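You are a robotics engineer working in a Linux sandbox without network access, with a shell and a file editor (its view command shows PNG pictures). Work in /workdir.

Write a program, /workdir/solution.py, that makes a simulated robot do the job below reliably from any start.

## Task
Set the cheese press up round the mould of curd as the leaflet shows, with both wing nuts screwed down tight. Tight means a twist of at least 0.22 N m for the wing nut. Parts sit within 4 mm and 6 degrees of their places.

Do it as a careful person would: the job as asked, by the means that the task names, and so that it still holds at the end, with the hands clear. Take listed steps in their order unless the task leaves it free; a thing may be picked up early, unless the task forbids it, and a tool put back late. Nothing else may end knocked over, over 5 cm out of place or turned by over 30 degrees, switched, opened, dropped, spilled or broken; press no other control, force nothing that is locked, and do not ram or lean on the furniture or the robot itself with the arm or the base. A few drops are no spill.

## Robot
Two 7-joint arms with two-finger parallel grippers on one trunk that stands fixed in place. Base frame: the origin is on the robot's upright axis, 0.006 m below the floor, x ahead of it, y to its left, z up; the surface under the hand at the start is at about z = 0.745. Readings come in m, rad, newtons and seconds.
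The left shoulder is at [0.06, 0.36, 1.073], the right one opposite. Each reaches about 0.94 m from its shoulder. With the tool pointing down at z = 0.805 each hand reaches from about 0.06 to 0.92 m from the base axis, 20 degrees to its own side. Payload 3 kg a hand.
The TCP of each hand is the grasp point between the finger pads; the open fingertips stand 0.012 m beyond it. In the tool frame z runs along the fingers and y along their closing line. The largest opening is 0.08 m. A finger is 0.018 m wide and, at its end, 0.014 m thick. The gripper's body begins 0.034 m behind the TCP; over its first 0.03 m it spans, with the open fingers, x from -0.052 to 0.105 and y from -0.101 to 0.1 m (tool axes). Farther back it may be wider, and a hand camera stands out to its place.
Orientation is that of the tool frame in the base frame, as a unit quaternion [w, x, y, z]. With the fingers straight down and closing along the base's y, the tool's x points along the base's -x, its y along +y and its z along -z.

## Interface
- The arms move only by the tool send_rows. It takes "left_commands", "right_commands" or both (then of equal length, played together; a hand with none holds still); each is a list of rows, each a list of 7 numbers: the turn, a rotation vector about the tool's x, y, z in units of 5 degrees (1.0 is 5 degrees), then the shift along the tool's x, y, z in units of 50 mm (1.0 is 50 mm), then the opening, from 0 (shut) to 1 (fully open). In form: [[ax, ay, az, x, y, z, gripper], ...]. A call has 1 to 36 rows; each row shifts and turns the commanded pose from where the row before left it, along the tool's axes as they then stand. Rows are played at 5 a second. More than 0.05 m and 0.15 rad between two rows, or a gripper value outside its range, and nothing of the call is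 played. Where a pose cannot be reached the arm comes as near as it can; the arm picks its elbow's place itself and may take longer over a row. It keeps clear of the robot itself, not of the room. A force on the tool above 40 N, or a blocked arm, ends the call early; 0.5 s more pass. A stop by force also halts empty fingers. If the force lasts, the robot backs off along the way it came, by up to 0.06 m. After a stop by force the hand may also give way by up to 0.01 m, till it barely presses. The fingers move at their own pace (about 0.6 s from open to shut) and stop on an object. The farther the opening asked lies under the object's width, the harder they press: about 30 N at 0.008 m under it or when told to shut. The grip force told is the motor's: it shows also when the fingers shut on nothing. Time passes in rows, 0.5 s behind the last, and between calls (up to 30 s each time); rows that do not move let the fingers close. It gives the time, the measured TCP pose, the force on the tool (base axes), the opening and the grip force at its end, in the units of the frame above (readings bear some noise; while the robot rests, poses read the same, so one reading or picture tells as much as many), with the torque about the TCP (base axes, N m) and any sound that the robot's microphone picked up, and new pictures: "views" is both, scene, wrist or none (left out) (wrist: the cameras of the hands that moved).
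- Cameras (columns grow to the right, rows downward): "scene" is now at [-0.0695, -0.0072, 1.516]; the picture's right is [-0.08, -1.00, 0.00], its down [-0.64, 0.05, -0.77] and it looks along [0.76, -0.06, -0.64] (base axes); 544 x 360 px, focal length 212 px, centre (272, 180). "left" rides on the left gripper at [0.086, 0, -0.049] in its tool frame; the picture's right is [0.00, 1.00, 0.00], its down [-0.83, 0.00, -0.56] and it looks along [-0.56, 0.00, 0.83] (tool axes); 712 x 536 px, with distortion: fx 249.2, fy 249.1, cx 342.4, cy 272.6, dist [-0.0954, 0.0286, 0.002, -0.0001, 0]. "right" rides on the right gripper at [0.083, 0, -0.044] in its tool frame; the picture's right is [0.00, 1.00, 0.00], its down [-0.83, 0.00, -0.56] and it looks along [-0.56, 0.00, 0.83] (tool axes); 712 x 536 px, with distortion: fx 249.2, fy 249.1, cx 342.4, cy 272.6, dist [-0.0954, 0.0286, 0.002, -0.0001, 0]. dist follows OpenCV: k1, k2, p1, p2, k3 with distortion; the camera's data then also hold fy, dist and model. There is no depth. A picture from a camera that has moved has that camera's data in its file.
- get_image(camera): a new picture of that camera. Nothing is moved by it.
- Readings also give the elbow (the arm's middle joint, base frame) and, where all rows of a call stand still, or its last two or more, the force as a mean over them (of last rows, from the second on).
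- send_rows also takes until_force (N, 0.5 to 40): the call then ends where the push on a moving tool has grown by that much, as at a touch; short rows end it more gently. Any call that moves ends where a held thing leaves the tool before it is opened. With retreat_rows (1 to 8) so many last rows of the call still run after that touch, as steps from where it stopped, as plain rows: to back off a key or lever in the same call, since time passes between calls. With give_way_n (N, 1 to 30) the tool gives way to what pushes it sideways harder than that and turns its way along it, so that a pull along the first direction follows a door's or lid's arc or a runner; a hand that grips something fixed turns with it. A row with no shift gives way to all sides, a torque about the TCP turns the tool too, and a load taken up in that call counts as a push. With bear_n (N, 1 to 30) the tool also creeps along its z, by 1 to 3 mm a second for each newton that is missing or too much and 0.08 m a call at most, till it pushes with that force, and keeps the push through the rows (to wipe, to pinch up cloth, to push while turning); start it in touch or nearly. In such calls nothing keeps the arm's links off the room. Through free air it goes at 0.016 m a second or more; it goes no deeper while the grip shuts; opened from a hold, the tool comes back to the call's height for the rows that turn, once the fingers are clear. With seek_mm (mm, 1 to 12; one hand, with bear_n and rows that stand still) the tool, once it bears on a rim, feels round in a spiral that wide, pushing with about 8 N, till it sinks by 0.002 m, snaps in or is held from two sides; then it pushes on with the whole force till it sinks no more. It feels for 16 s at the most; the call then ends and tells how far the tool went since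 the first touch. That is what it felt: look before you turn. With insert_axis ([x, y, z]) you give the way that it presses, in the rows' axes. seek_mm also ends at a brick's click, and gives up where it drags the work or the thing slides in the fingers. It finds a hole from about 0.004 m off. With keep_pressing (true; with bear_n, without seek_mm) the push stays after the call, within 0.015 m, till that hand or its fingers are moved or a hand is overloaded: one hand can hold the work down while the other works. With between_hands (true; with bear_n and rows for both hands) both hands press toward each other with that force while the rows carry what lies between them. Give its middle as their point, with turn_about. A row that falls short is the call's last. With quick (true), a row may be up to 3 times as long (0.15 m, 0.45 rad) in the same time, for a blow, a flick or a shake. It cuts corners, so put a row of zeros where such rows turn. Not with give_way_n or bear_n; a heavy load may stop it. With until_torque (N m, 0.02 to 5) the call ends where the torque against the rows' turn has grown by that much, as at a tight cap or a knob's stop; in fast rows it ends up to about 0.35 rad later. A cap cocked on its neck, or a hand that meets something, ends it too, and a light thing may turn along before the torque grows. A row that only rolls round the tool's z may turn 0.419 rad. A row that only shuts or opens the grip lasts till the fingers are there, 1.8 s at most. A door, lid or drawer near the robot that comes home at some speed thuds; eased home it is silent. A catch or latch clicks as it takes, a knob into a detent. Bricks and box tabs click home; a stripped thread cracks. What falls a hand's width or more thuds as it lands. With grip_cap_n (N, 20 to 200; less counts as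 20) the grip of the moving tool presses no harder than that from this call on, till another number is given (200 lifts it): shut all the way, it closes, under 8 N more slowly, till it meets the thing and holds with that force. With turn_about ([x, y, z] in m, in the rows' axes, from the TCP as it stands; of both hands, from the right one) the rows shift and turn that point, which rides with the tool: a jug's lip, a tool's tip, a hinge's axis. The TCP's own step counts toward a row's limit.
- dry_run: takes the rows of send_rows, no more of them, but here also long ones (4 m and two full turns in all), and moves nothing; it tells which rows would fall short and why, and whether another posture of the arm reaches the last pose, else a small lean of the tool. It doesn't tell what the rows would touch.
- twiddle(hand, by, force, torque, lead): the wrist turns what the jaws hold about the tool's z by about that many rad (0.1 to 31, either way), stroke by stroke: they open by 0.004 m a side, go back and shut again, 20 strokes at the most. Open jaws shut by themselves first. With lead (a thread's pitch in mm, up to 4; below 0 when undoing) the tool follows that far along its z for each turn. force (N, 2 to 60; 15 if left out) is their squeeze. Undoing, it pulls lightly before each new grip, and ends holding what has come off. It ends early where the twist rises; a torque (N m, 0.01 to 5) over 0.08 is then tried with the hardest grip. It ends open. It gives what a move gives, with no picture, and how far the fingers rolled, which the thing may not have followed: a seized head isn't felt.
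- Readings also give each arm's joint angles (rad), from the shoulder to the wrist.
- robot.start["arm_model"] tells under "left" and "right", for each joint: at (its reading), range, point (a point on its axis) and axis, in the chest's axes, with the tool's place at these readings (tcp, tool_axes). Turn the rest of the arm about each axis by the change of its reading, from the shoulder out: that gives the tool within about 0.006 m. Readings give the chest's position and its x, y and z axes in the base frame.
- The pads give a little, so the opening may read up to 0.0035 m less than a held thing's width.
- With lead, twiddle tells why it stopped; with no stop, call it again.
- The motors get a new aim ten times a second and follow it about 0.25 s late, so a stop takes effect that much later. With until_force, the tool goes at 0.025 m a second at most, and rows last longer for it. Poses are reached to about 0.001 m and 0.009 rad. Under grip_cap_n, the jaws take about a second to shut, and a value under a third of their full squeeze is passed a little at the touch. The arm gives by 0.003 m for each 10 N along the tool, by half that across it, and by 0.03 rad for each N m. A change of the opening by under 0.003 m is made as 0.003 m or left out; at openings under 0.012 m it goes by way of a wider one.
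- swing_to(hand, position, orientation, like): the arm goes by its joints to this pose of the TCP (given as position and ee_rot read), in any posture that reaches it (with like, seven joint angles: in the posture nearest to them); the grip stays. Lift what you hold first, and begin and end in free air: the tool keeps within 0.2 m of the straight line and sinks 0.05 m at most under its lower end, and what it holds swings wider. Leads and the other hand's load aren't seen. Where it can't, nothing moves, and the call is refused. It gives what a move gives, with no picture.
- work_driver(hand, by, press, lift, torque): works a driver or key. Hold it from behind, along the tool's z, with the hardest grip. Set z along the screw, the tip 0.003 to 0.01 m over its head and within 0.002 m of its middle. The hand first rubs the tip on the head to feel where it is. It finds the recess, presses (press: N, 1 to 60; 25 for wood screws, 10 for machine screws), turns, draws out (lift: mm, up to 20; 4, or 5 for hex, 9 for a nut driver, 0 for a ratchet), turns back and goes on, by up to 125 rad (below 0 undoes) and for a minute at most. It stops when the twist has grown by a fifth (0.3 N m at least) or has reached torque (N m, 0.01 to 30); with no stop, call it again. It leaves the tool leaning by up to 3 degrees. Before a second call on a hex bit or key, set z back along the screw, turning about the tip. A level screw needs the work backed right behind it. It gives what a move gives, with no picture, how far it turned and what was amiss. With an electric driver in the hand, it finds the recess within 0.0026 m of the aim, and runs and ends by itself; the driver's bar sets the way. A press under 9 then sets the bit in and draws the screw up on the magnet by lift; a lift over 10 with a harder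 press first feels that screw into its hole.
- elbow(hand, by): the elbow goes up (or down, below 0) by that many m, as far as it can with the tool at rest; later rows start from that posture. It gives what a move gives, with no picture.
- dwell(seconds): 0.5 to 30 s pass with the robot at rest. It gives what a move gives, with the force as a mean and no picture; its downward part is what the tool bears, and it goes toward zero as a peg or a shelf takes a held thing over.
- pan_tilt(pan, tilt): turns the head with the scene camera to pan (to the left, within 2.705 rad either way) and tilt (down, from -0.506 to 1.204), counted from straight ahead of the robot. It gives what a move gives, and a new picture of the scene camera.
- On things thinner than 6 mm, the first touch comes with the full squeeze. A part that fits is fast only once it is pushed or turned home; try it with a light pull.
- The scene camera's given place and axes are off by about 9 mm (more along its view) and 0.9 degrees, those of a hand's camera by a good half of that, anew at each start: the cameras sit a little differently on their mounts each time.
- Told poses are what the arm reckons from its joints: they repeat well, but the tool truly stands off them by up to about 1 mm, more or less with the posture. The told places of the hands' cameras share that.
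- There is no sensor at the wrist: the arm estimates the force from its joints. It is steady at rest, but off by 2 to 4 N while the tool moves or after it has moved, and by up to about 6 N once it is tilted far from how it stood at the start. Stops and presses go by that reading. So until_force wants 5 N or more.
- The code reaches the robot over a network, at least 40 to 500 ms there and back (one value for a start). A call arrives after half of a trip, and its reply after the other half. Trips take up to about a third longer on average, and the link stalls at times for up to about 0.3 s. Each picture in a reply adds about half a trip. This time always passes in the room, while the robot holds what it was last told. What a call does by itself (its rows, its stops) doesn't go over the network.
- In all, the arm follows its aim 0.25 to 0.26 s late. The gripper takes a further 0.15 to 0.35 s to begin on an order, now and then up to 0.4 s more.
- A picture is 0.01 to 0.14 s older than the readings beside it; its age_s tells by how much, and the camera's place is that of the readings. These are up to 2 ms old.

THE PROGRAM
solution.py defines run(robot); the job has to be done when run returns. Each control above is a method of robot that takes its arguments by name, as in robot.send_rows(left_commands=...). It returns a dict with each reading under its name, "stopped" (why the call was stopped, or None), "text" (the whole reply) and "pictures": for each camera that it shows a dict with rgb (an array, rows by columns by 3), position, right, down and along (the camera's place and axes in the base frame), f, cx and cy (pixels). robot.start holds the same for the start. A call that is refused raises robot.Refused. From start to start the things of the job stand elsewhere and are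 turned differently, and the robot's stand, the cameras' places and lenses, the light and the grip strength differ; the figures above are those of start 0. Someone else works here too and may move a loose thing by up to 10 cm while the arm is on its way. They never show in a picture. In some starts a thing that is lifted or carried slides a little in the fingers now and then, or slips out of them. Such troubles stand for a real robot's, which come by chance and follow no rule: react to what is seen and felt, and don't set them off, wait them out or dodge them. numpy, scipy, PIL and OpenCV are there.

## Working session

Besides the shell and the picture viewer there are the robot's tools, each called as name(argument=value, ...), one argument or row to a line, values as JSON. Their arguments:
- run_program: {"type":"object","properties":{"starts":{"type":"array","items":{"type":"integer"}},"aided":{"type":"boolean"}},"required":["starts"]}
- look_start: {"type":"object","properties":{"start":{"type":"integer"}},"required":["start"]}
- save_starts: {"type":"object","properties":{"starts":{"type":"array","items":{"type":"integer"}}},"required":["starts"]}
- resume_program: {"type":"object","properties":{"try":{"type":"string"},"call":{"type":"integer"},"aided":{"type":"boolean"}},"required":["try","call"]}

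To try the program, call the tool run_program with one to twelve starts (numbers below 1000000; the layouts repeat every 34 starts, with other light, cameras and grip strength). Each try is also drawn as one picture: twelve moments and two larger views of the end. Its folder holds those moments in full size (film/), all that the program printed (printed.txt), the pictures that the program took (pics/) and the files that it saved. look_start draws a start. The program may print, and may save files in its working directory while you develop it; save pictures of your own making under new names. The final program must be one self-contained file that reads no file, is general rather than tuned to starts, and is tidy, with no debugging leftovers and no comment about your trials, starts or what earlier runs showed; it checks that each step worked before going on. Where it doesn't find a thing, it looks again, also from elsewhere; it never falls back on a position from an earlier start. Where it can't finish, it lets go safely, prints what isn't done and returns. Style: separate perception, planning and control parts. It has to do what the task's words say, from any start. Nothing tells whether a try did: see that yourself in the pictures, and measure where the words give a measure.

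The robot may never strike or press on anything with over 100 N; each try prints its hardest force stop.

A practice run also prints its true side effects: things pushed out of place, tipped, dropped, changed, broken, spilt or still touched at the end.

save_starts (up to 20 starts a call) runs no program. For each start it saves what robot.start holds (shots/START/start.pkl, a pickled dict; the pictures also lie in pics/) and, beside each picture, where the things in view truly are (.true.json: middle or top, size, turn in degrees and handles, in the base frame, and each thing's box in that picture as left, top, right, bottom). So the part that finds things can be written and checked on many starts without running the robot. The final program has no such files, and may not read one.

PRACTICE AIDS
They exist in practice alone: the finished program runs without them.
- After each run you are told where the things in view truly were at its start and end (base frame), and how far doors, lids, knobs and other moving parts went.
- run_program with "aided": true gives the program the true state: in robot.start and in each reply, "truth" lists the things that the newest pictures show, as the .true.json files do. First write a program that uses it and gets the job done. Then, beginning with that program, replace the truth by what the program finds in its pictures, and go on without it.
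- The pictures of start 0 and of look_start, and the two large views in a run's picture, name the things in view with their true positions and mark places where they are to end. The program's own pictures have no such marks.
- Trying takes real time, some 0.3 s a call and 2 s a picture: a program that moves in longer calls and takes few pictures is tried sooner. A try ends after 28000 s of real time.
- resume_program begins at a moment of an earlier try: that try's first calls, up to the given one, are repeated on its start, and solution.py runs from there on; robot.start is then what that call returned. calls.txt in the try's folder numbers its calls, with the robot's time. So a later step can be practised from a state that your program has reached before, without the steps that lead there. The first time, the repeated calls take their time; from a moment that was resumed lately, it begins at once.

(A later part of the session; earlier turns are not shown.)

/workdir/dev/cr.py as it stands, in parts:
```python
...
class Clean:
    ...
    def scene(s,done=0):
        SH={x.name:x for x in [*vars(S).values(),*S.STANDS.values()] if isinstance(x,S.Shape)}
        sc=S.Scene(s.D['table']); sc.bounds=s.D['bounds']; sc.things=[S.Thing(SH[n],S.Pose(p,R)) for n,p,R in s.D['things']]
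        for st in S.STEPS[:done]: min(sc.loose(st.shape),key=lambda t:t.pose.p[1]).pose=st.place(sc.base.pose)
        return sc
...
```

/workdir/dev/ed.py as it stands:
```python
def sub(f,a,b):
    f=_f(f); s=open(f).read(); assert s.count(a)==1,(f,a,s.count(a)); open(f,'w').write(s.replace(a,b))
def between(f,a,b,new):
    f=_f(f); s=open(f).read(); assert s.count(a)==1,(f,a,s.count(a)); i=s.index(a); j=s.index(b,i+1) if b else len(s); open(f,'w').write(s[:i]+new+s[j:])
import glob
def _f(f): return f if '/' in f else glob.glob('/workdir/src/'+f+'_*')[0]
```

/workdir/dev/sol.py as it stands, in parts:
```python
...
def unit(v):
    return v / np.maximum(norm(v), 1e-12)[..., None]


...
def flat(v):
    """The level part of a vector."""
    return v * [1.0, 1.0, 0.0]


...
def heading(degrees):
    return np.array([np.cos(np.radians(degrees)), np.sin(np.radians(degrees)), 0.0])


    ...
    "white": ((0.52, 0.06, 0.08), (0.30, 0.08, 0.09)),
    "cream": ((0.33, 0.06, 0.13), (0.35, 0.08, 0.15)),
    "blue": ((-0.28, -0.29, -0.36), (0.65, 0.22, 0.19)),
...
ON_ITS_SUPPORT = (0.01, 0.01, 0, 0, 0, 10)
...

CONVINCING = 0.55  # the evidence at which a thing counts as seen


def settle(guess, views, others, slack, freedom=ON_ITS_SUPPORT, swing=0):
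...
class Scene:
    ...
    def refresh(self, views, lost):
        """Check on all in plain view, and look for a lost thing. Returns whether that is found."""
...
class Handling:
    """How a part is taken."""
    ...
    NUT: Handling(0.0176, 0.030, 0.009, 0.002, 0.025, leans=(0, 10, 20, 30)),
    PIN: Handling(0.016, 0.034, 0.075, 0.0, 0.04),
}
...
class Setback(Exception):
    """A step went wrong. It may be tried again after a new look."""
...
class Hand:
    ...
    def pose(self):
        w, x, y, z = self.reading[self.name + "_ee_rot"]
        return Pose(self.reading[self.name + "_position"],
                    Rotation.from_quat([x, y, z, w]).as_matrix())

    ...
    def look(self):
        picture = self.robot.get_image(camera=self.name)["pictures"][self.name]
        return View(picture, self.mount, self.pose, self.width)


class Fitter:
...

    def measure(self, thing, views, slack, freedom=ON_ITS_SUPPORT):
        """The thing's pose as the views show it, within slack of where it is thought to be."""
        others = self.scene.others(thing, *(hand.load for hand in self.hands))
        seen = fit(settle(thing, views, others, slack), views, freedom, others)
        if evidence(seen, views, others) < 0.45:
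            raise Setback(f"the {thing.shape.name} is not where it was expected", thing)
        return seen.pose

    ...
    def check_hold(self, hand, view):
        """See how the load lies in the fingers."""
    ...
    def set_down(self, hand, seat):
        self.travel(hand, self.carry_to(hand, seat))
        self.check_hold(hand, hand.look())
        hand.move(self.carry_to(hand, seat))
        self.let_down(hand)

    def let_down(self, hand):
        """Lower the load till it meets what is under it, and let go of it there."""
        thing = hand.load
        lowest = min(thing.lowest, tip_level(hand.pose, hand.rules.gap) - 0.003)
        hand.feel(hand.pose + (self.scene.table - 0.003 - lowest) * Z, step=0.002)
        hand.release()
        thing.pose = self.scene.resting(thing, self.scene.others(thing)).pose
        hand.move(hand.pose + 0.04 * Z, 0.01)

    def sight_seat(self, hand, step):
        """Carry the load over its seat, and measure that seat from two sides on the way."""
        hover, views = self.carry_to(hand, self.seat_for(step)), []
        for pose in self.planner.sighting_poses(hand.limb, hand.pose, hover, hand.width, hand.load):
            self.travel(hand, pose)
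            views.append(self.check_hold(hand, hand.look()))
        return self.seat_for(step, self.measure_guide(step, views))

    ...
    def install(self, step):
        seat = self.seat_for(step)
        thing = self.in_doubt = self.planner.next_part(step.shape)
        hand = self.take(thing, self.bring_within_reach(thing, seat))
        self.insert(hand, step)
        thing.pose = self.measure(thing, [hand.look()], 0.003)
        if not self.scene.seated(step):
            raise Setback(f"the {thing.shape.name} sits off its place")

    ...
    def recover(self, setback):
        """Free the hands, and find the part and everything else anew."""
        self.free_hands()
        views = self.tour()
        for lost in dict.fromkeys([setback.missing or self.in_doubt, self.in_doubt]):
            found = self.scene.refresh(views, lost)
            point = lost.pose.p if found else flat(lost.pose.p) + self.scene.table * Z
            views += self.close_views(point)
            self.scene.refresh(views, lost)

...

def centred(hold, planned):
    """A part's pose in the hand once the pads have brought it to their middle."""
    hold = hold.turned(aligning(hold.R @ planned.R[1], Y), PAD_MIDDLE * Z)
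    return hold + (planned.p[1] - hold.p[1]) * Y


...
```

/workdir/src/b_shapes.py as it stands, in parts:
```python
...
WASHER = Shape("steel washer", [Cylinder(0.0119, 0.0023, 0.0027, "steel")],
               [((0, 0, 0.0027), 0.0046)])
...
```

```bash
cd /workdir/dev; python - <<'E'
from ed import *
sub('c','"cream": ((0.33, 0.06, 0.13), (0.35, 0.08, 0.15))','"cream": ((0.20, 0.07, 0.17), (0.45, 0.08, 0.15))')
sub('e','PIN: Handling(0.016, 0.034, 0.075, 0.0, 0.04),','PIN: Handling(0.016, 0.034, 0.075, 0.0, 0.04, slack=0.008),')
sub('f','''    def measure(self, thing, views, slack, freedom=ON_ITS_SUPPORT):''','''    def measure(self, thing, views, slack, freedom=ON_ITS_SUPPORT, needed=PASSABLE):''')
sub('f','''others) < 0.45:''','''others) < needed:''')
sub('d','''CONVINCING = 0.55  # the evidence at which a thing counts as seen
''','''CONVINCING = 0.55  # the evidence at which a thing counts as seen
PASSABLE = 0.45  # where it is expected
''')
sub('f','''        thing = hand.load
        for attempt in range(8):
            if attempt % 2 == 0:
                seat = self.sight_seat(hand, step)
            offset = 0.0005 * np.sqrt(attempt) * heading(137.5 * attempt)
''','''        thing, offset = hand.load, np.zeros(3)
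        for attempt in range(1, 9):
            if attempt % 2:
                seat = self.sight_seat(hand, step)
''')
sub('f','''            self.check_hold(hand, hand.look())
        raise Setback(f"the {thing.shape.name} won't go home")
''','''            self.check_hold(hand, hand.look())
            offset = next_aim(thing, offset, attempt)
        raise Setback(f"the {thing.shape.name} won't go home")
''')
sub('f','''        thing.pose = self.measure(thing, [hand.look()], 0.003)
''','''        needed = 0.8 if thing.shape is WASHER else PASSABLE  # one that leans looks much the same
        thing.pose = self.measure(thing, [hand.look()], 0.003, needed=needed)
''')
sub('f','''def centred(hold, planned):''','''def next_aim(part, offset, misses):
    """How far off its measured seat to try a part next, after a miss with this offset."""
    if part.shape is WASHER and part.pose.tilt > 3:  # the rod was under the side that has gone up
        return offset - 0.0007 * unit(flat(part.pose.R[:, 2]))
    return 0.0005 * np.sqrt(misses) * heading(137.5 * misses)


def centred(hold, planned):''')
sub('f','''            self.scene.refresh(views, lost)

    def put_aside''','''            if not self.scene.refresh(views, lost) and not found:
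                raise Setback(f"the {lost.shape.name} is nowhere to be seen", lost)

    def put_aside''')
E
cat t7.py; grep -h "relocate" ../runs/02[2-6]_start*/log.txt | grep False | awk '{print $3,$4}' | sort | uniq -c;  grep "relocate" ../runs/02[3-6]_start*/log.txt | grep -A1 False | cut -c9-130
```

```text
"whole survey on the views of real runs"
from rv import *
o0=S.sighting
def sg(g,*a): f=o0(g,*a); log.append(f); return f
S.sighting=sg
for r in sys.argv[1:]:
    R=Run(r); V=[R.view(i) for i in range(10)]; T=[t for v in V for t in v.truth] or R.view(14).things; sc=S.Scene(.74); log=[]; t0=time.time()
    k=next(i for i in range(10,40) if S.norm(R.view(i).hand.pose.p[2]-.74)<.3) if 0 else next(i for i in range(10,40) if R.D['views'][i]['tool'][0][2]<1.05)
    miss=sc.take_stock(S.LARGE_THINGS,V); miss+=sc.take_stock(S.FITTINGS,[R.view(i) for i in range(k,k+3)],sc.all(S.BOARD)[0]); o=f'{r[4:]} {time.time()-t0:.0f}s {miss}'
    for sh,_,_ in S.LARGE_THINGS+S.FITTINGS:
        e=lambda t:min(S.norm((t.pose.p-x.pose.p)[:2]) for x in of(T,sh) or [t])*(sh is not S.LEAFLET)
        L=[f for f in log if f[1].shape is sh]; o+=' %s'%sh.name.split()[-1][:3]+''.join(' %d'%(100*q)+('@%d'%i)*(i>1)+'!'*int(e(t)>.004) for i,(q,t) in enumerate(L) if t in sc.things)+'(%d)'%(100*max([0]+[q for q,t in L if e(t)>.012]))
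    print(o,flush=True)
      1 cheese mould
      6 gauge pin
      3 press base
      3 press spring
     15 wing nut
023_start14/log.txt: 1767   relocate gauge pin [208, 217] False (0.0 0.0 0.0) 0° tilt 0  TRUEERR~ (154.5 29.7 930.1) yaw -
023_start14/log.txt: 1780   relocate gauge pin [218, 220] False (0.0 0.0 0.0) 0° tilt 0  TRUEERR~ (154.5 29.7 930.1) yaw -
023_start14/log.txt: 1833   relocate gauge pin [222, 231] False (0.0 0.0 0.0) 0° tilt 0  TRUEERR~ (154.5 29.7 930.1) yaw -
023_start14/log.txt: 1846   relocate gauge pin [232, 234] False (0.0 0.0 0.0) 0° tilt 0  TRUEERR~ (154.5 29.7 930.1) yaw -
023_start14/log.txt: 1897   relocate gauge pin [236, 245] False (0.0 0.0 0.0) 0° tilt 0 
023_start14/log.txt: 1911   relocate gauge pin [246, 248] False (0.0 0.0 0.0) 0° tilt 0  TRUEERR~ (154.5 29.7 930.1) yaw -
023_start16/log.txt:  117   relocate whey tray [14, 23] True (-53.1 28.8 0.0) -0° tilt 0  TRUEERR (-0.6 0.6 -0.2) yaw 0.0 

023_start16/log.txt: 1745   relocate wing nut [192, 194] False (0.0 0.0 0.0) 0° tilt 5  TRUEERR~ (0.3 0.2 -0.3) yaw -68.0 
023_start19/log.txt: 1465   relocate wing nut [138, 147] True (-0.1 -0.2 0.0) 80° tilt 0  TRUEERR (-0.3 0.4 0.6) yaw 0.4 t
023_start19/log.txt: 1503   relocate wing nut [148, 150] False (0.0 0.0 0.0) 0° tilt 0  TRUEERR (-0.3 0.4 0.6) yaw 0.4 til
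023_start19/log.txt: 1689   relocate wing nut [156, 165] False (0.0 0.0 0.0) 0° tilt 0  TRUEERR (-0.5 0.6 0.6) yaw 0.3 til
023_start19/log.txt: 1729   relocate wing nut [166, 168] False (0.0 0.0 0.0) 0° tilt 0  TRUEERR (-0.5 0.6 0.6) yaw 0.3 til
023_start19/log.txt: 1932   relocate wing nut [174, 183] True (0.6 -0.3 0.0) 1° tilt 0  TRUEERR (-0.1 0.4 0.6) yaw 0.9 til
023_start19/log.txt: 1971   relocate wing nut [184, 186] False (0.0 0.0 0.0) 0° tilt 0  TRUEERR (-0.1 0.4 0.6) yaw 0.9 til
023_start19/log.txt: 2121   relocate wing nut [192, 201] False (0.0 0.0 0.0) 0° tilt 0  TRUEERR (-0.6 0.4 0.6) yaw 1.0 til
023_start19/log.txt: 2159   relocate wing nut [202, 204] False (0.0 0.0 0.0) 0° tilt 0  TRUEERR (-0.6 0.4 0.6) yaw 1.0 til
023_start19/log.txt: 2316   relocate wing nut [210, 219] True (0.2 0.1 0.0) 0° tilt 0  TRUEERR (-0.2 0.6 0.6) yaw 0.4 tilt
023_start19/log.txt: 2356   relocate wing nut [220, 222] False (0.0 0.0 0.0) 0° tilt 0  TRUEERR (-0.2 0.6 0.6) yaw 0.4 til
023_start3/log.txt: 1098   relocate wing nut [130, 139] True (0.7 -0.5 3.5) 0° tilt 0  TRUEERR (-0.1 0.1 -1.4) yaw 0.8 til
023_start3/log.txt: 1133   relocate wing nut [140, 142] False (0.0 0.0 0.0) 0° tilt 0  TRUEERR (-0.1 0.1 -1.4) yaw 0.8 til
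023_start4/log.txt:  174   relocate cheese mould [21, 30] True (-48.7 25.1 0.0) 0° tilt 0  TRUEERR (0.5 0.2 -0.5) yaw 0.0 

023_start4/log.txt: 1702   relocate wing nut [162, 164] False (0.0 0.0 0.0) 0° tilt 0  TRUEERR (0.2 -0.9 0.2) yaw -0.2 til
023_start5/log.txt:  201   relocate follower disc [29, 38] True (-35.4 -45.4 0.0) 0° tilt 0  TRUEERR (-1.1 0.4 1.0) yaw 0.

023_start5/log.txt: 1505   relocate press base [152, 161] False (0.0 0.0 0.0) 0° tilt 0  TRUEERR (10.8 2.1 1.0) yaw 7.5 ti
023_start5/log.txt: 1518   relocate press base [162, 164] True (-10.5 -1.7 0.0) -7° tilt 0  TRUEERR (0.3 0.4 1.0) yaw 0.3 

025_start23/log.txt: 2654   relocate wing nut [215, 217] False (0.0 0.0 0.0) 0° tilt 0  TRUEERR (0.1 0.4 1.8) yaw -5.3 til
025_start23/log.txt: 2720   relocate wing nut [218, 227] True (-0.1 -0.0 -1.2) -5° tilt 1  TRUEERR (-0.0 0.4 0.6) yaw -9.8
025_start23/log.txt: 2764   relocate wing nut [228, 230] False (0.0 0.0 0.0) 0° tilt 1  TRUEERR (-0.0 0.4 0.6) yaw -9.8 ti
025_start23/log.txt: 2832   relocate wing nut [231, 240] True (-0.2 -0.3 1.2) -4° tilt 0  TRUEERR (-0.2 0.1 1.8) yaw -13.8

025_start27/log.txt:  682   relocate wing nut [105, 114] False (0.0 0.0 0.0) 0° tilt 0  TRUEERR (146.2 50.7 211.5) yaw -38
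025_start27/log.txt:  717   relocate wing nut [115, 117] True (-145.8 -50.3 -210.6) 39° tilt 0  TRUEERR (0.4 0.4 0.9) yaw 

025_start28/log.txt:  624   relocate press base [94, 103] False (0.0 0.0 0.0) 0° tilt 0  TRUEERR (1.2 1.3 0.3) yaw -0.4 ti
025_start28/log.txt:  636   relocate press base [104, 106] True (0.6 -1.0 0.0) 0° tilt 0  TRUEERR (1.7 0.3 0.3) yaw 0.0 ti

025_start28/log.txt:  743   relocate press base [116, 125] False (0.0 0.0 0.0) 0° tilt 0  TRUEERR (1.7 0.3 0.3) yaw 0.0 ti
025_start28/log.txt:  757   relocate press base [126, 128] True (0.3 0.4 0.0) 0° tilt 0  TRUEERR (2.0 0.7 0.3) yaw 0.3 til

025_start30/log.txt: 1642   relocate wing nut [155, 157] False (0.0 0.0 0.0) 0° tilt 0  TRUEERR (-0.3 0.9 -2.2) yaw -0.0 t
025_start30/log.txt: 2078   relocate gauge pin [180, 189] True (-0.6 1.4 -31.1) -0° tilt 0  TRUEERR (-0.5 0.8 0.1) yaw 0.0
```

```bash
cd /workdir; wc -l src/*.py; grep -n "def " src/f_control.py; ls dev | head -100
```

```text
   351 src/a_geometry.py
   102 src/b_shapes.py
   352 src/c_vision.py
   309 src/d_scene.py
   587 src/e_planning.py
   599 src/f_control.py
  2300 total
18:    def __init__(self, what, missing=None):
26:    def __init__(self, robot, name, side):
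35:    def pose(self):
41:    def width(self):
45:    def grips(self):
49:    def slouch(self):
53:    def order(self, control, **arguments):
65:    def raise_elbow(self):
72:    def follow(self, poses, **options):
85:    def move(self, goal, step=0.03):
90:    def feel(self, goal, force=TOUCH, step=0.004):
94:    def home_in(self, goal, force=TOUCH + 2):
99:    def set_gap(self, gap, **options):
104:    def release(self):
108:    def start_thread(self):
111:    def screw(self, depth):
118:    def unwind(self):
124:    def squeeze(self, force):
135:    def look(self):
143:    def __init__(self, robot):
152:    def travel(self, hand, goal):
159:    def park(self, hand):
166:    def engage(self, limb):
176:    def tour(self):
187:    def close_views(self, point):
202:    def survey(self):
221:    def measure(self, thing, views, slack, freedom=ON_ITS_SUPPORT, needed=PASSABLE):
229:    def follow_base(self, views):
234:    def approach(self, hand, thing, hover_over):
255:    def seat_for(self, step, guide_pose=None):
260:    def bring_within_reach(self, thing, seat):
277:    def slide(self, drag):
298:    def take(self, thing, plan):
309:    def poise(self, hand, thing, grasp):
314:    def grip(self, hand, thing, grasp):
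325:    def check_hold(self, hand, view):
334:    def carry_to(self, hand, seat):
341:    def set_down(self, hand, seat):
347:    def let_down(self, hand):
356:    def sight_seat(self, hand, step):
364:    def measure_guide(self, step, views):
376:    def enter(self, hand, seat, offset):
385:    def lower(self, hand, seat):
400:    def insert(self, hand, step):
418:    def install(self, step):
431:    def steadied(self, nut):
433:        def unfitness(hand):
452:    def nut_grasp(self, hand, nut):
457:    def see_wings(self, nut, view):
460:    def holds_tight(self, hand, nut):
470:    def screw_down(self, nut, tight):
496:    def tighten(self):
505:    def free_hands(self):
513:    def recover(self, setback):
524:    def put_aside(self, hand):
534:    def do(self, step):
540:    def persevere(self, step):
553:    def withdraw(self):
560:    def assemble(self):
576:def seated_pose(hand, seat):
585:def next_aim(part, offset, misses):
592:def centred(hold, planned):
598:def run(robot):
aimstat.py
armchk.py
ba0.py
ba1.py
bartest.py
blind.py
build.py
cal.pkl
calls.py
cam.py
cams.pkl
col.py
corr0l.npy
corr0r.npy
cov.py
cr.py
dims.py
droptest.py
ds.py
dsum
ed.py
elb.py
exp1.py
fall2.py
falltest.py
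fing.py
h0test.py
holdtest.py
holdtest2.py
inject.py
jt.py
leaflets.pkl
lg
lib0.py
lint.py
mont.py
mounts.pkl
nutset.py
pintest.py
plantest.py
pv.py
rel.py
reloc.py
replay.py
resttest.py
rodtest.py
rolltest.py
rv.py
sb
sheet.py
sheet2.py
shott.pkl
shott.py
shott2.py
slides.py
sol.py
sold.py
steadytest.py
suffix.py
swiv.pkl
swiv.py
swiv2.py
t1.py
t2.py
t3.py
t4.py
t5.py
t6.py
t7.py
tints.pkl
tints.py
tl
tmpf.py
tools_truth.py
top.py
tscene.py
vload.py
why.py
```

```bash
cd /workdir; cat src/f_control.py | sed -n 1,420p
```

```text
# =====================================================================================
# Control
# =====================================================================================

HOVER = 0.045
TOUCH = 7.0  # N
SURELY_TIGHT = 0.28  # N m; the job asks for 0.22
FULL_TWIST = 0.38  # N m; a moving arm reads the twist only roughly
FEED = 0.85 * PITCH / (2 * np.pi)  # of a nut for each rad of the fingers, which slip on its hub
BOUT = 0.003  # a nut is turned down by so much between two looks
PAST_THE_WINGS = 0.046
ELBOW_UP = [0, 0.25, 0, 1.66, 0, 1.24]  # rad


class Setback(Exception):
    """A step went wrong. It may be tried again after a new look."""

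    def __init__(self, what, missing=None):
        super().__init__(what)
        self.missing = missing  # a thing that was not seen at its place


class Hand:
    """Moves one arm, and keeps its last readings."""

    def __init__(self, robot, name, side):
        self.robot, self.name, self.reading = robot, name, robot.start
        chest = Pose(robot.start["chest position"], np.array(robot.start["chest axes"]).T)
        self.limb = Limb(side, chest.outer(robot.start["arm_model"][name]["point"][0]))
        self.mount, self.gap = Mount(Pose()), WIDE_OPEN
        self.load, self.hold = None, None  # the thing in the hand, and its pose in the tool's frame
        self.rules, self.watch = None, None  # how that thing is handled, and watched

    @property
    def pose(self):
        w, x, y, z = self.reading[self.name + "_ee_rot"]
        return Pose(self.reading[self.name + "_position"],
                    Rotation.from_quat([x, y, z, w]).as_matrix())

    @property
    def width(self):
        return self.reading[self.name + "_gripper_width"]

    @property
    def grips(self):
        return max(self.rules.width - 0.005, 0.0015) < self.width < self.rules.width + 0.003

    @property
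    def slouch(self):
        """How far, in rad, the arm has drifted from the posture with its elbow up."""
        return np.abs(self.reading[self.name + "_joint angles"])[[2, 4]].max()

    def order(self, control, **arguments):
        """Use one of the robot's controls, and check that the load is still there."""
        try:
            self.reading = getattr(self.robot, control)(**arguments)
        except self.robot.Refused as refusal:
            raise Setback(f"the robot refused: {refusal}") from refusal
        if self.load:
            self.load.pose = self.pose @ self.hold
            if not self.grips:
                name, self.load = self.load.shape.name, None
                raise Setback(f"the {name} has left the fingers")

    def raise_elbow(self):
        position, orientation, joints = (list(self.reading[self.name + key])
                                         for key in ("_position", "_ee_rot", "_joint angles"))
        with suppress(Setback):
            self.order("swing_to", hand=self.name, position=position, orientation=orientation,
                       like=ELBOW_UP + joints[6:])

    def follow(self, poses, **options):
        """Take the tool through the poses, a row each. Returns whether it was stopped."""
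        rows = []
        for before, after in zip([self.pose, *poses], poses):
            step = before.inverse() @ after
            rows.append(np.r_[np.degrees(rotvec(step.R)) / 5, step.p / 0.05,
                              self.gap / WIDE_OPEN].tolist())
        for start in range(0, len(rows), 36):
            self.order("send_rows", **{self.name + "_commands": rows[start:start + 36]}, **options)
            if self.reading["stopped"]:
                return True
        return False

    def move(self, goal, step=0.03):
        """Go straight to the goal through free air."""
        if self.follow(list(self.limb.between(self.pose, goal, step, 7.5))):
            raise Setback(f"the {self.name} arm was {self.reading['stopped']}")

    def feel(self, goal, force=TOUCH, step=0.004):
        """Go slowly to the goal, but only up to a touch. Returns whether there was one."""
        return self.follow(list(self.limb.between(self.pose, goal, step)), until_force=force)

    def home_in(self, goal, force=TOUCH + 2):
        """Come down to the goal in stages, each of which makes up for the last one's error."""
        heights = [h for h in (0.008, 0.004, 0) if self.pose.p[2] - goal.p[2] > 1.5 * h]
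        return any(self.feel(goal + height * Z, force) for height in heights)

    def set_gap(self, gap, **options):
        if gap != self.gap:
            self.gap = gap
            self.follow([self.pose] * 2, **options)

    def release(self):
        self.load = None
        self.set_gap(self.rules.gap)

    def start_thread(self):
        self.follow([self.pose @ standing((0, 0, 0), by) for by in range(10, 91, 10)], bear_n=5)

    def screw(self, depth):
        """Turn the gripped nut down. Returns about how far it went, and whether it went stiffly."""
        self.order("twiddle", hand=self.name, by=depth / FEED, lead=1000 * PITCH, torque=FULL_TWIST)
        gone, stopped = self.reading["fingers rolled"] * FEED, self.reading["stopped"]
        self.set_gap(PAST_THE_WINGS)
        return gone, bool(stopped) or gone < 0.7 * depth

    def unwind(self):
        """Roll the wrist back from the end of its range."""
        roll = self.limb.side * (np.degrees(self.reading[self.name + "_joint angles"][6]) + 45)
        self.follow([self.pose @ standing((0, 0, 0), by * np.sign(roll))
                     for by in np.arange(10, abs(roll) - 110, 10)])

    def squeeze(self, force):
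        """Shut the jaws and open them again. Returns the twist about the upright that this made.

        The arm rests meanwhile, so that the error of its reading drops out.
        """
        twists = []
        for gap, cap in ((self.gap, 200), (0, force), (self.gap, 200)):
            self.set_gap(gap, grip_cap_n=cap)
            twists.append(self.reading[self.name + "_ft_torque"][2])
        return np.dot(twists, [-0.5, 1, -0.5])

    def look(self):
        picture = self.robot.get_image(camera=self.name)["pictures"][self.name]
        return View(picture, self.mount, self.pose, self.width)


class Fitter:
    """Sets the press up, step by step."""

    def __init__(self, robot):
        self.robot, self.scene = robot, Scene(ROUGH_TABLE)
        self.hands = [Hand(robot, "left", 1), Hand(robot, "right", -1)]
        self.planner = Planner(self.scene, [hand.limb for hand in self.hands])
        self.rounds = itertools.count()
        self.tight, self.in_doubt = False, None

    # ---- getting about

    def travel(self, hand, goal):
        corners = self.planner.route(hand.limb, hand.pose, goal, hand.width, hand.load)
        if corners is None:
            raise Setback(f"the {hand.name} arm finds no free way")
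        for corner in corners:
            hand.move(corner, 0.02 if hand.load else 0.03)

    def park(self, hand):
        rest = self.planner.rest_pose(hand.limb)
        if norm(hand.pose.p - rest.p) > 0.02:
            self.travel(hand, rest)
        if hand.slouch > 0.5:
            hand.raise_elbow()

    def engage(self, limb):
        """The hand of that arm, with the other one out of its way."""
        hand, other = sorted(self.hands, key=lambda hand: hand.limb is not limb)
        self.park(other)
        if hand.slouch > 0.8:
            self.park(hand)
        return hand

    # ---- looking round

    def tour(self):
        """Views of the whole table, by one hand after the other."""
        views, round_number = [], next(self.rounds)
        for limb in self.planner.limbs:
            hand = self.engage(limb)
            for pose in survey_poses(limb, round_number):
                self.travel(hand, pose)
                hand.set_gap(WIDE_OPEN)
                views.append(hand.look())
        return views

    def close_views(self, point):
        """Views of the table round a point, from lower down."""
        limb = min(self.planner.limbs, key=lambda limb: norm(point - limb.shoulder))
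        hand, views = self.engage(limb), []
        away = bearing(point - limb.shoulder) + 20 * np.sin(2.0 * next(self.rounds))
        room = self.planner.room_test(limb, hand.pose, WIDE_OPEN, None)
        for ahead, aside in ((0.07, 0.0), (0.02, 0.05), (0.0, -0.04)):
            poses = (tool_pose(point + turn(Z, away) @ (ahead - back, aside, rise), away)
                     for rise, back in lattice([0.14, 0.20, 0.30], np.arange(0, 0.25, 0.03)))
            pose = next((p for p in poses if limb.strain(p) < 1 and room(p) > 0.025), None)
            if pose:
                self.travel(hand, pose)
                views.append(hand.look())
        return views

    def survey(self):
        """Calibrate the hands' cameras and find all the things."""
        for hand in self.hands:
            hand.move(hand.pose + max(ROUGH_TABLE + 0.36 - hand.pose.p[2], 0) * Z)
        views = []
        for needed in CONVINCING + np.array([0.2, 0.1, 0]):
            fresh = self.tour()
            views += fresh
            missing = [f"{hand.name} hand's fingers" for hand in self.hands
                       if calibrate([view for view in views if view.mount is hand.mount]) < 0.5]
            missing = missing or self.scene.take_stock(LARGE_THINGS, fresh, None, needed)
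            if not missing:
                board = self.scene.all(BOARD)[0]
                fresh = self.close_views(board.pose.p)
                missing = self.scene.take_stock(FITTINGS, fresh, board, needed)
            if not missing:
                return self.scene.stake_out()
        raise Setback("can't find: " + ", ".join(missing))

    def measure(self, thing, views, slack, freedom=ON_ITS_SUPPORT, needed=PASSABLE):
        """The thing's pose as the views show it, within slack of where it is thought to be."""
        others = self.scene.others(thing, *(hand.load for hand in self.hands))
        seen = fit(settle(thing, views, others, slack), views, freedom, others)
        if evidence(seen, views, others) < needed:
            raise Setback(f"the {thing.shape.name} is not where it was expected", thing)
        return seen.pose

    def follow_base(self, views):
        base = self.scene.base
        self.scene.move(base, self.measure(base, views, 0.014))
        return base.pose

    def approach(self, hand, thing, hover_over):
        """Come to hover over a thing, wherever the camera shows it to be on arrival."""
        self.in_doubt = thing
        for _ in range(3):
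            side = self.planner.side_view(hand.limb, hand.pose, hover_over(thing), hand.width)
            self.travel(hand, side)
            views = [hand.look()]
            thing.pose = self.measure(thing, views, 0.014)
            self.travel(hand, hover_over(thing))
            views.append(hand.look())
            latest = self.measure(thing, views[1:], 0.014)
            if norm(latest.p - thing.pose.p) < 0.004:
                freedom = UPRIGHT if self.scene.sunk(thing) else ABOUT_LEVEL
                freedom = ASKEW if thing.pose.tilt > 2 else freedom
                thing.pose = fit(thing, views, freedom, self.scene.others(thing)).pose
                return
            thing.pose = latest
        raise Setback(f"the {thing.shape.name} doesn't keep its place")

    # ---- taking and seating parts

    def seat_for(self, step, guide_pose=None):
        """A step's seat, reckoned from what guides it if that has been measured."""
        base = guide_pose + -step.guide_level * Z if guide_pose else self.scene.base.pose
        return Seat(step.place(base), step.entry - step.level)

    def bring_within_reach(self, thing, seat):
        """A plan to take the thing to its seat; it is first brought nearer where need be."""
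        for _ in range(6):
            plan = not thing.fallen and self.planner.transfer(thing, seat)
            if plan and plan.cost < 4.5:
                return plan
            shift = self.planner.shift(thing, seat)
            if isinstance(shift, Drag):
                self.slide(shift)
            elif shift:
                self.set_down(self.take(thing, shift), shift.seat)
            elif plan:
                return plan
            else:
                break
        raise Setback(f"the {thing.shape.name} is out of reach")

    def slide(self, drag):
        """Bear on a bar with shut fingertips, and slide it over the table."""
        hand, bar = self.engage(drag.limb), drag.bar
        poses = [place @ drag.press for place in drag.track]
        hand.set_gap(0)
        self.approach(hand, bar, lambda bar: bar.pose @ drag.press + 0.025 * Z)
        start = bar.pose @ drag.press
        if norm(start.p - poses[0].p) > 0.006:
            return
        if not hand.feel(start + -0.008 * Z, 6, 0.002) or hand.pose.p[2] > start.p[2] + 0.006:
            raise Setback(f"the fingers did not meet the {bar.shape.name}")
        offset = hand.pose.p - poses[0].p - 0.002 * Z
        stopped = hand.follow([pose + offset for leg in zip(poses[:1] + poses, poses)
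                               for pose in hand.limb.between(*leg, 0.008, 3)])
        bar.pose = standing(flat((hand.pose @ drag.press.inverse()).p) + self.scene.table * Z,
                            drag.track[-1].yaw)
        hand.move(hand.pose + 0.025 * Z)
        if stopped:
            raise Setback(f"the {bar.shape.name} would not slide")
        bar.pose = self.measure(bar, [hand.look()], 0.014)

    def take(self, thing, plan):
        """Grip the thing and lift it clear. Returns the hand that holds it."""
        hand = self.engage(plan.limb)
        self.planner.tried.append(plan.grasp.on(thing))
        self.poise(hand, thing, plan.grasp)
        self.grip(hand, thing, plan.grasp)
        hand.load, hand.watch = thing, HoldWatch(thing.shape, hand.hold, hand.look())
        hand.hold = hand.watch.hold
        hand.move(hand.pose + max(hand.rules.lift, self.scene.sunk(thing) + 0.01) * Z, 0.006)
        return hand

    def poise(self, hand, thing, grasp):
        hand.rules = grasp.rules
        hand.set_gap(grasp.rules.gap)
        self.approach(hand, thing, lambda thing: grasp.on(thing) + HOVER * Z)

    def grip(self, hand, thing, grasp):
        goal = grasp.on(thing)
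        if (hand.home_in(goal) and hand.pose.p[2] > goal.p[2] + 0.003
                and tip_level(hand.pose, hand.gap) > thing.lowest):
            raise Setback(f"the fingers met something above the {thing.shape.name}")
        hand.set_gap(0)
        if not hand.grips:
            raise Setback(f"the fingers did not get the {thing.shape.name}")
        hand.hold = centred(hand.pose.inverse() @ thing.pose,
                            replace(grasp, cant=0).on(thing).inverse() @ thing.pose)

    def check_hold(self, hand, view):
        """See how the load lies in the fingers."""
        if not hand.watch.update(view):
            raise Setback(f"the {hand.load.shape.name} has turned in the fingers")
        hand.hold = hand.watch.hold
        hand.load.pose = hand.pose @ hand.hold
        view.load = hand.load.at(hand.load.pose)
        return view

    def carry_to(self, hand, seat):
        """The pose from which the load can be let down on to a seat."""
        cost, pose = self.planner.placing(hand.limb, hand.load, hand.rules, hand.hold, seat)
        if cost >= BARRED:
            raise Setback(f"the {hand.load.shape.name} can't be seated as it is held")
        return pose + (seat.entry + 0.018) * Z

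    def set_down(self, hand, seat):
        self.travel(hand, self.carry_to(hand, seat))
        self.check_hold(hand, hand.look())
        hand.move(self.carry_to(hand, seat))
        self.let_down(hand)

    def let_down(self, hand):
        """Lower the load till it meets what is under it, and let go of it there."""
        thing = hand.load
        lowest = min(thing.lowest, tip_level(hand.pose, hand.rules.gap) - 0.003)
        hand.feel(hand.pose + (self.scene.table - 0.003 - lowest) * Z, step=0.002)
        hand.release()
        thing.pose = self.scene.resting(thing, self.scene.others(thing)).pose
        hand.move(hand.pose + 0.04 * Z, 0.01)

    def sight_seat(self, hand, step):
        """Carry the load over its seat, and measure that seat from two sides on the way."""
        hover, views = self.carry_to(hand, self.seat_for(step)), []
        for pose in self.planner.sighting_poses(hand.limb, hand.pose, hover, hand.width, hand.load):
            self.travel(hand, pose)
            views.append(self.check_hold(hand, hand.look()))
        return self.seat_for(step, self.measure_guide(step, views))

    def measure_guide(self, step, views):
        if step.guide not in PLAY:
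            return self.measure(self.scene.all(step.guide)[0], views, 0.005, ABOUT_LEVEL)
        if step.shape is not TOP_BAR:
            guide = Thing(step.guide, self.follow_base(views))
            return fit(guide, views, PLAY[step.guide], reaches=(2, 1.5, 1.5)).pose
        # The top bar hides the base, so the nearer spring has to show that the press is in place.
        spring = min(self.scene.all(SPRING), key=lambda one: norm(one.pose.p - views[-1].eye.p))
        self.measure(spring, views, 0.003)
        guide = Thing(step.guide, self.scene.base.pose)
        return settle(guide, views, (), 0.002, PLAY[step.guide], swing=0.1).pose

    def enter(self, hand, seat, offset):
        """Start the load on its way down to a seat. Returns whether all its foot has got in."""
        load, depth = hand.load, min(seat.entry, 0.009)
        if not hand.home_in(seated_pose(hand, seat) + offset + (seat.entry + 0.003) * Z):
            hand.feel(hand.pose + -(depth + 0.003) * Z, step=0.002)
        self.check_hold(hand, hand.look())
        foot = load.pose.outer(flat(load.shape.skin))
        return foot[:, 2].max() < seat.pose.p[2] + seat.entry - 0.003

    def lower(self, hand, seat):
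        """Let the load go on down. Returns whether it has come to its seat.

        It is not pressed there, since the bars rock on the pusher.
        """
        for _ in range(3):
            height = hand.load.pose.p[2] - seat.pose.p[2]
            hand.feel(hand.pose + (hand.rules.drop - height) * Z, step=0.003)
            if hand.load.pose.p[2] - seat.pose.p[2] < hand.rules.slack:
                return True
            self.check_hold(hand, hand.look())
            height = hand.load.pose.p[2] - seat.pose.p[2]
            hand.feel(seated_pose(hand, seat) + (height + 0.003) * Z)
        return False

    def insert(self, hand, step):
        """Let the load down on to its seat, and let go of it once it is there."""
        thing, offset = hand.load, np.zeros(3)
        for attempt in range(1, 9):
            if attempt % 2:
                seat = self.sight_seat(hand, step)
            if self.enter(hand, seat, offset) and self.lower(hand, seat):
                hand.release()
                thing.pose = standing(flat(thing.pose.p) + seat.pose.p[2] * Z, thing.pose.yaw)
                hand.move(hand.pose + max(seat.entry, HOVER) * Z, 0.015)
                return
            if hand.feel(hand.pose + (seat.pose.p[2] + seat.entry + 0.015 - thing.lowest) * Z, 12):
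                hand.release()
                break
            self.check_hold(hand, hand.look())
            offset = next_aim(thing, offset, attempt)
        raise Setback(f"the {thing.shape.name} won't go home")

    def install(self, step):
        seat = self.seat_for(step)
        thing = self.in_doubt = self.planner.next_part(step.shape)
```

```bash
cd /workdir; sed -n 418,600p src/f_control.py
```

```text
    def install(self, step):
        seat = self.seat_for(step)
        thing = self.in_doubt = self.planner.next_part(step.shape)
        hand = self.take(thing, self.bring_within_reach(thing, seat))
        self.insert(hand, step)
        needed = 0.8 if thing.shape is WASHER else PASSABLE  # one that leans looks much the same
        thing.pose = self.measure(thing, [hand.look()], 0.003, needed=needed)
        if not self.scene.seated(step):
            raise Setback(f"the {thing.shape.name} sits off its place")

    # ---- screwing the nuts down

    @contextmanager
    def steadied(self, nut):
        """Gives the hand that is to turn a nut, while the other one holds the loose base down."""
        def unfitness(hand):
            across = hand.limb.side * (nut.pose.p - self.scene.base.pose.p)[1] < 0
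            return hand.limb.strain(self.nut_grasp(hand, nut).on(nut) + HOVER * Z) + 10 * across

        hand, helper = sorted(self.hands, key=unfitness)
        pose = self.planner.steadying(helper.limb, nut)
        if not pose:
            raise Setback("there is no room to hold the base down")
        self.park(hand)
        helper.set_gap(0)
        self.travel(helper, pose + 0.03 * Z)
        try:
            if not helper.feel(pose + -0.008 * Z) or helper.pose.p[2] > pose.p[2] + 0.006:
                raise Setback("the fingers did not meet the base")
            helper.follow([helper.pose] * 6, bear_n=14, keep_pressing=True)
            yield hand
        finally:
            helper.move(helper.pose + 0.03 * Z, 0.01)

    def nut_grasp(self, hand, nut):
        """The grasp of a nut's hub that leaves the wrist room to turn it on."""
        return min((Grasp(NUT_ON_ITS_ROD, axes) for axes in facings(nut)),
                   key=lambda grasp: abs(hand.limb.roll(grasp.on(nut)) - 40))

    def see_wings(self, nut, view):
        nut.pose = Pose(nut.pose.p, self.measure(nut, [view], 0.005).R)

    def holds_tight(self, hand, nut):
        """Whether the nut stands the twist of jaws that shut askew on its wings."""
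        try:
            self.see_wings(nut, hand.look())
        except Setback:  # the base has given way, and taken the nut from between the jaws
            return False
        askew = self.nut_grasp(hand, nut).on(nut) @ standing((0, 0, 0), 50)
        hand.move(Pose(hand.pose.p, askew.R))
        return any(hand.squeeze(force) > SURELY_TIGHT for force in (20, 30))

    def screw_down(self, nut, tight):
        """Screw a nut down till it meets its washer, or on till it is tight."""
        down = self.scene.table + NUT_DOWN
        with self.steadied(nut) as hand:
            for _ in range(12):
                grasp, reckoned = self.nut_grasp(hand, nut), nut.pose.p[2]
                self.poise(hand, nut, grasp)
                nut.pose += (reckoned - nut.pose.p[2]) / 2 * Z
                self.grip(hand, nut, grasp)
                height = nut.pose.p[2] - down
                if height > 0.0045:
                    hand.start_thread()
                gone, stiff = hand.screw(BOUT if tight else np.clip(height, BOUT / 20, BOUT))
                nut.pose += -min(gone, height + 0.001) * Z
                done = height < BOUT
                if tight:
                    done = stiff and height - gone < 0.002 and self.holds_tight(hand, nut)
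                hand.move(hand.pose + HOVER * Z, 0.015)
                hand.unwind()
                view = hand.look()
                self.follow_base([view])
                self.see_wings(nut, view)
                if done:
                    return
        raise Setback("a wing nut won't go down tight")

    def tighten(self):
        """The bars rock on the pusher, so one nut comes tight only once the other one is down."""
        other, one = sorted(self.scene.all(NUT), key=lambda nut: nut.pose.p[1])
        for nut, tight in ((one, False), (other, True), (one, True)):
            self.screw_down(nut, tight)
        self.tight = True

    # ---- setbacks

    def free_hands(self):
        """Put down what the hands hold, and lift them clear of everything."""
        for hand in self.hands:
            if hand.load:
                self.put_aside(hand)
            hand.set_gap(hand.gap or min(hand.width + 0.012, WIDE_OPEN))
            hand.move(self.planner.way_up(hand.limb, hand.pose, hand.width), 0.012)

    def recover(self, setback):
        """Free the hands, and find the part and everything else anew."""
        self.free_hands()
        views = self.tour()
        for lost in dict.fromkeys([setback.missing or self.in_doubt, self.in_doubt]):
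            found = self.scene.refresh(views, lost)
            point = lost.pose.p if found else flat(lost.pose.p) + self.scene.table * Z
            views += self.close_views(point)
            if not self.scene.refresh(views, lost) and not found:
                raise Setback(f"the {lost.shape.name} is nowhere to be seen", lost)

    def put_aside(self, hand):
        """Put the load down on a free part of the table or, failing that, right where it is."""
        for pose in itertools.islice(self.planner.lay_bys(hand.limb, hand.pose, hand.load), 10):
            with suppress(Setback):
                self.travel(hand, pose)
                break
            if not hand.load:
                return
        self.let_down(hand)

    def do(self, step):
        if step.shape is PIN and not self.tight:
            self.tighten()
        if not self.scene.seated(step):
            self.install(step)

    def persevere(self, step):
        """Do a step, with a new look round after each setback."""
        setback = None
        for _ in range(10):
            try:
                if setback:
                    print(f"Looking again: {setback}.")
                    self.recover(setback)
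                return self.do(step)
            except Setback as latest:
                setback = latest
        raise setback

    def withdraw(self):
        with suppress(Setback):
            self.free_hands()
        for hand in self.hands:
            with suppress(Setback):
                self.park(hand)

    def assemble(self):
        to_do = list(STEPS)
        try:
            self.survey()
            while to_do:
                self.persevere(to_do[0])
                to_do.pop(0)
            print("The press is set up, and both wing nuts are tight.")
        except Exception as trouble:  # whatever it is, the hands still have to let go safely
            print(f"Giving up: {trouble}.")
            print("Not fitted:", ", ".join(step.shape.name for step in to_do) + ".")
            if not self.tight:
                print("The wing nuts are not tight.")
        self.withdraw()


def seated_pose(hand, seat):
    """The tool's pose that puts the load upright on its seat, with the least turn."""
    now = hand.load.pose
    upright = Pose(seat.pose.p, aligning(now.R[:, 2], Z) @ now.R)
    if hand.load.shape in BARS:
        upright = min(same_looks(hand.load.shape, seat.pose), key=upright.angle_to)
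    return upright @ hand.hold.inverse()


def next_aim(part, offset, misses):
    """How far off its measured seat to try a part next, after a miss with this offset."""
    if part.shape is WASHER and part.pose.tilt > 3:  # the rod was under the side that has gone up
        return offset - 0.0007 * unit(flat(part.pose.R[:, 2]))
    return 0.0005 * np.sqrt(misses) * heading(137.5 * misses)


def centred(hold, planned):
    """A part's pose in the hand once the pads have brought it to their middle."""
    hold = hold.turned(aligning(hold.R @ planned.R[1], Y), PAD_MIDDLE * Z)
    return hold + (planned.p[1] - hold.p[1]) * Y


def run(robot):
    Fitter(robot).assemble()
```

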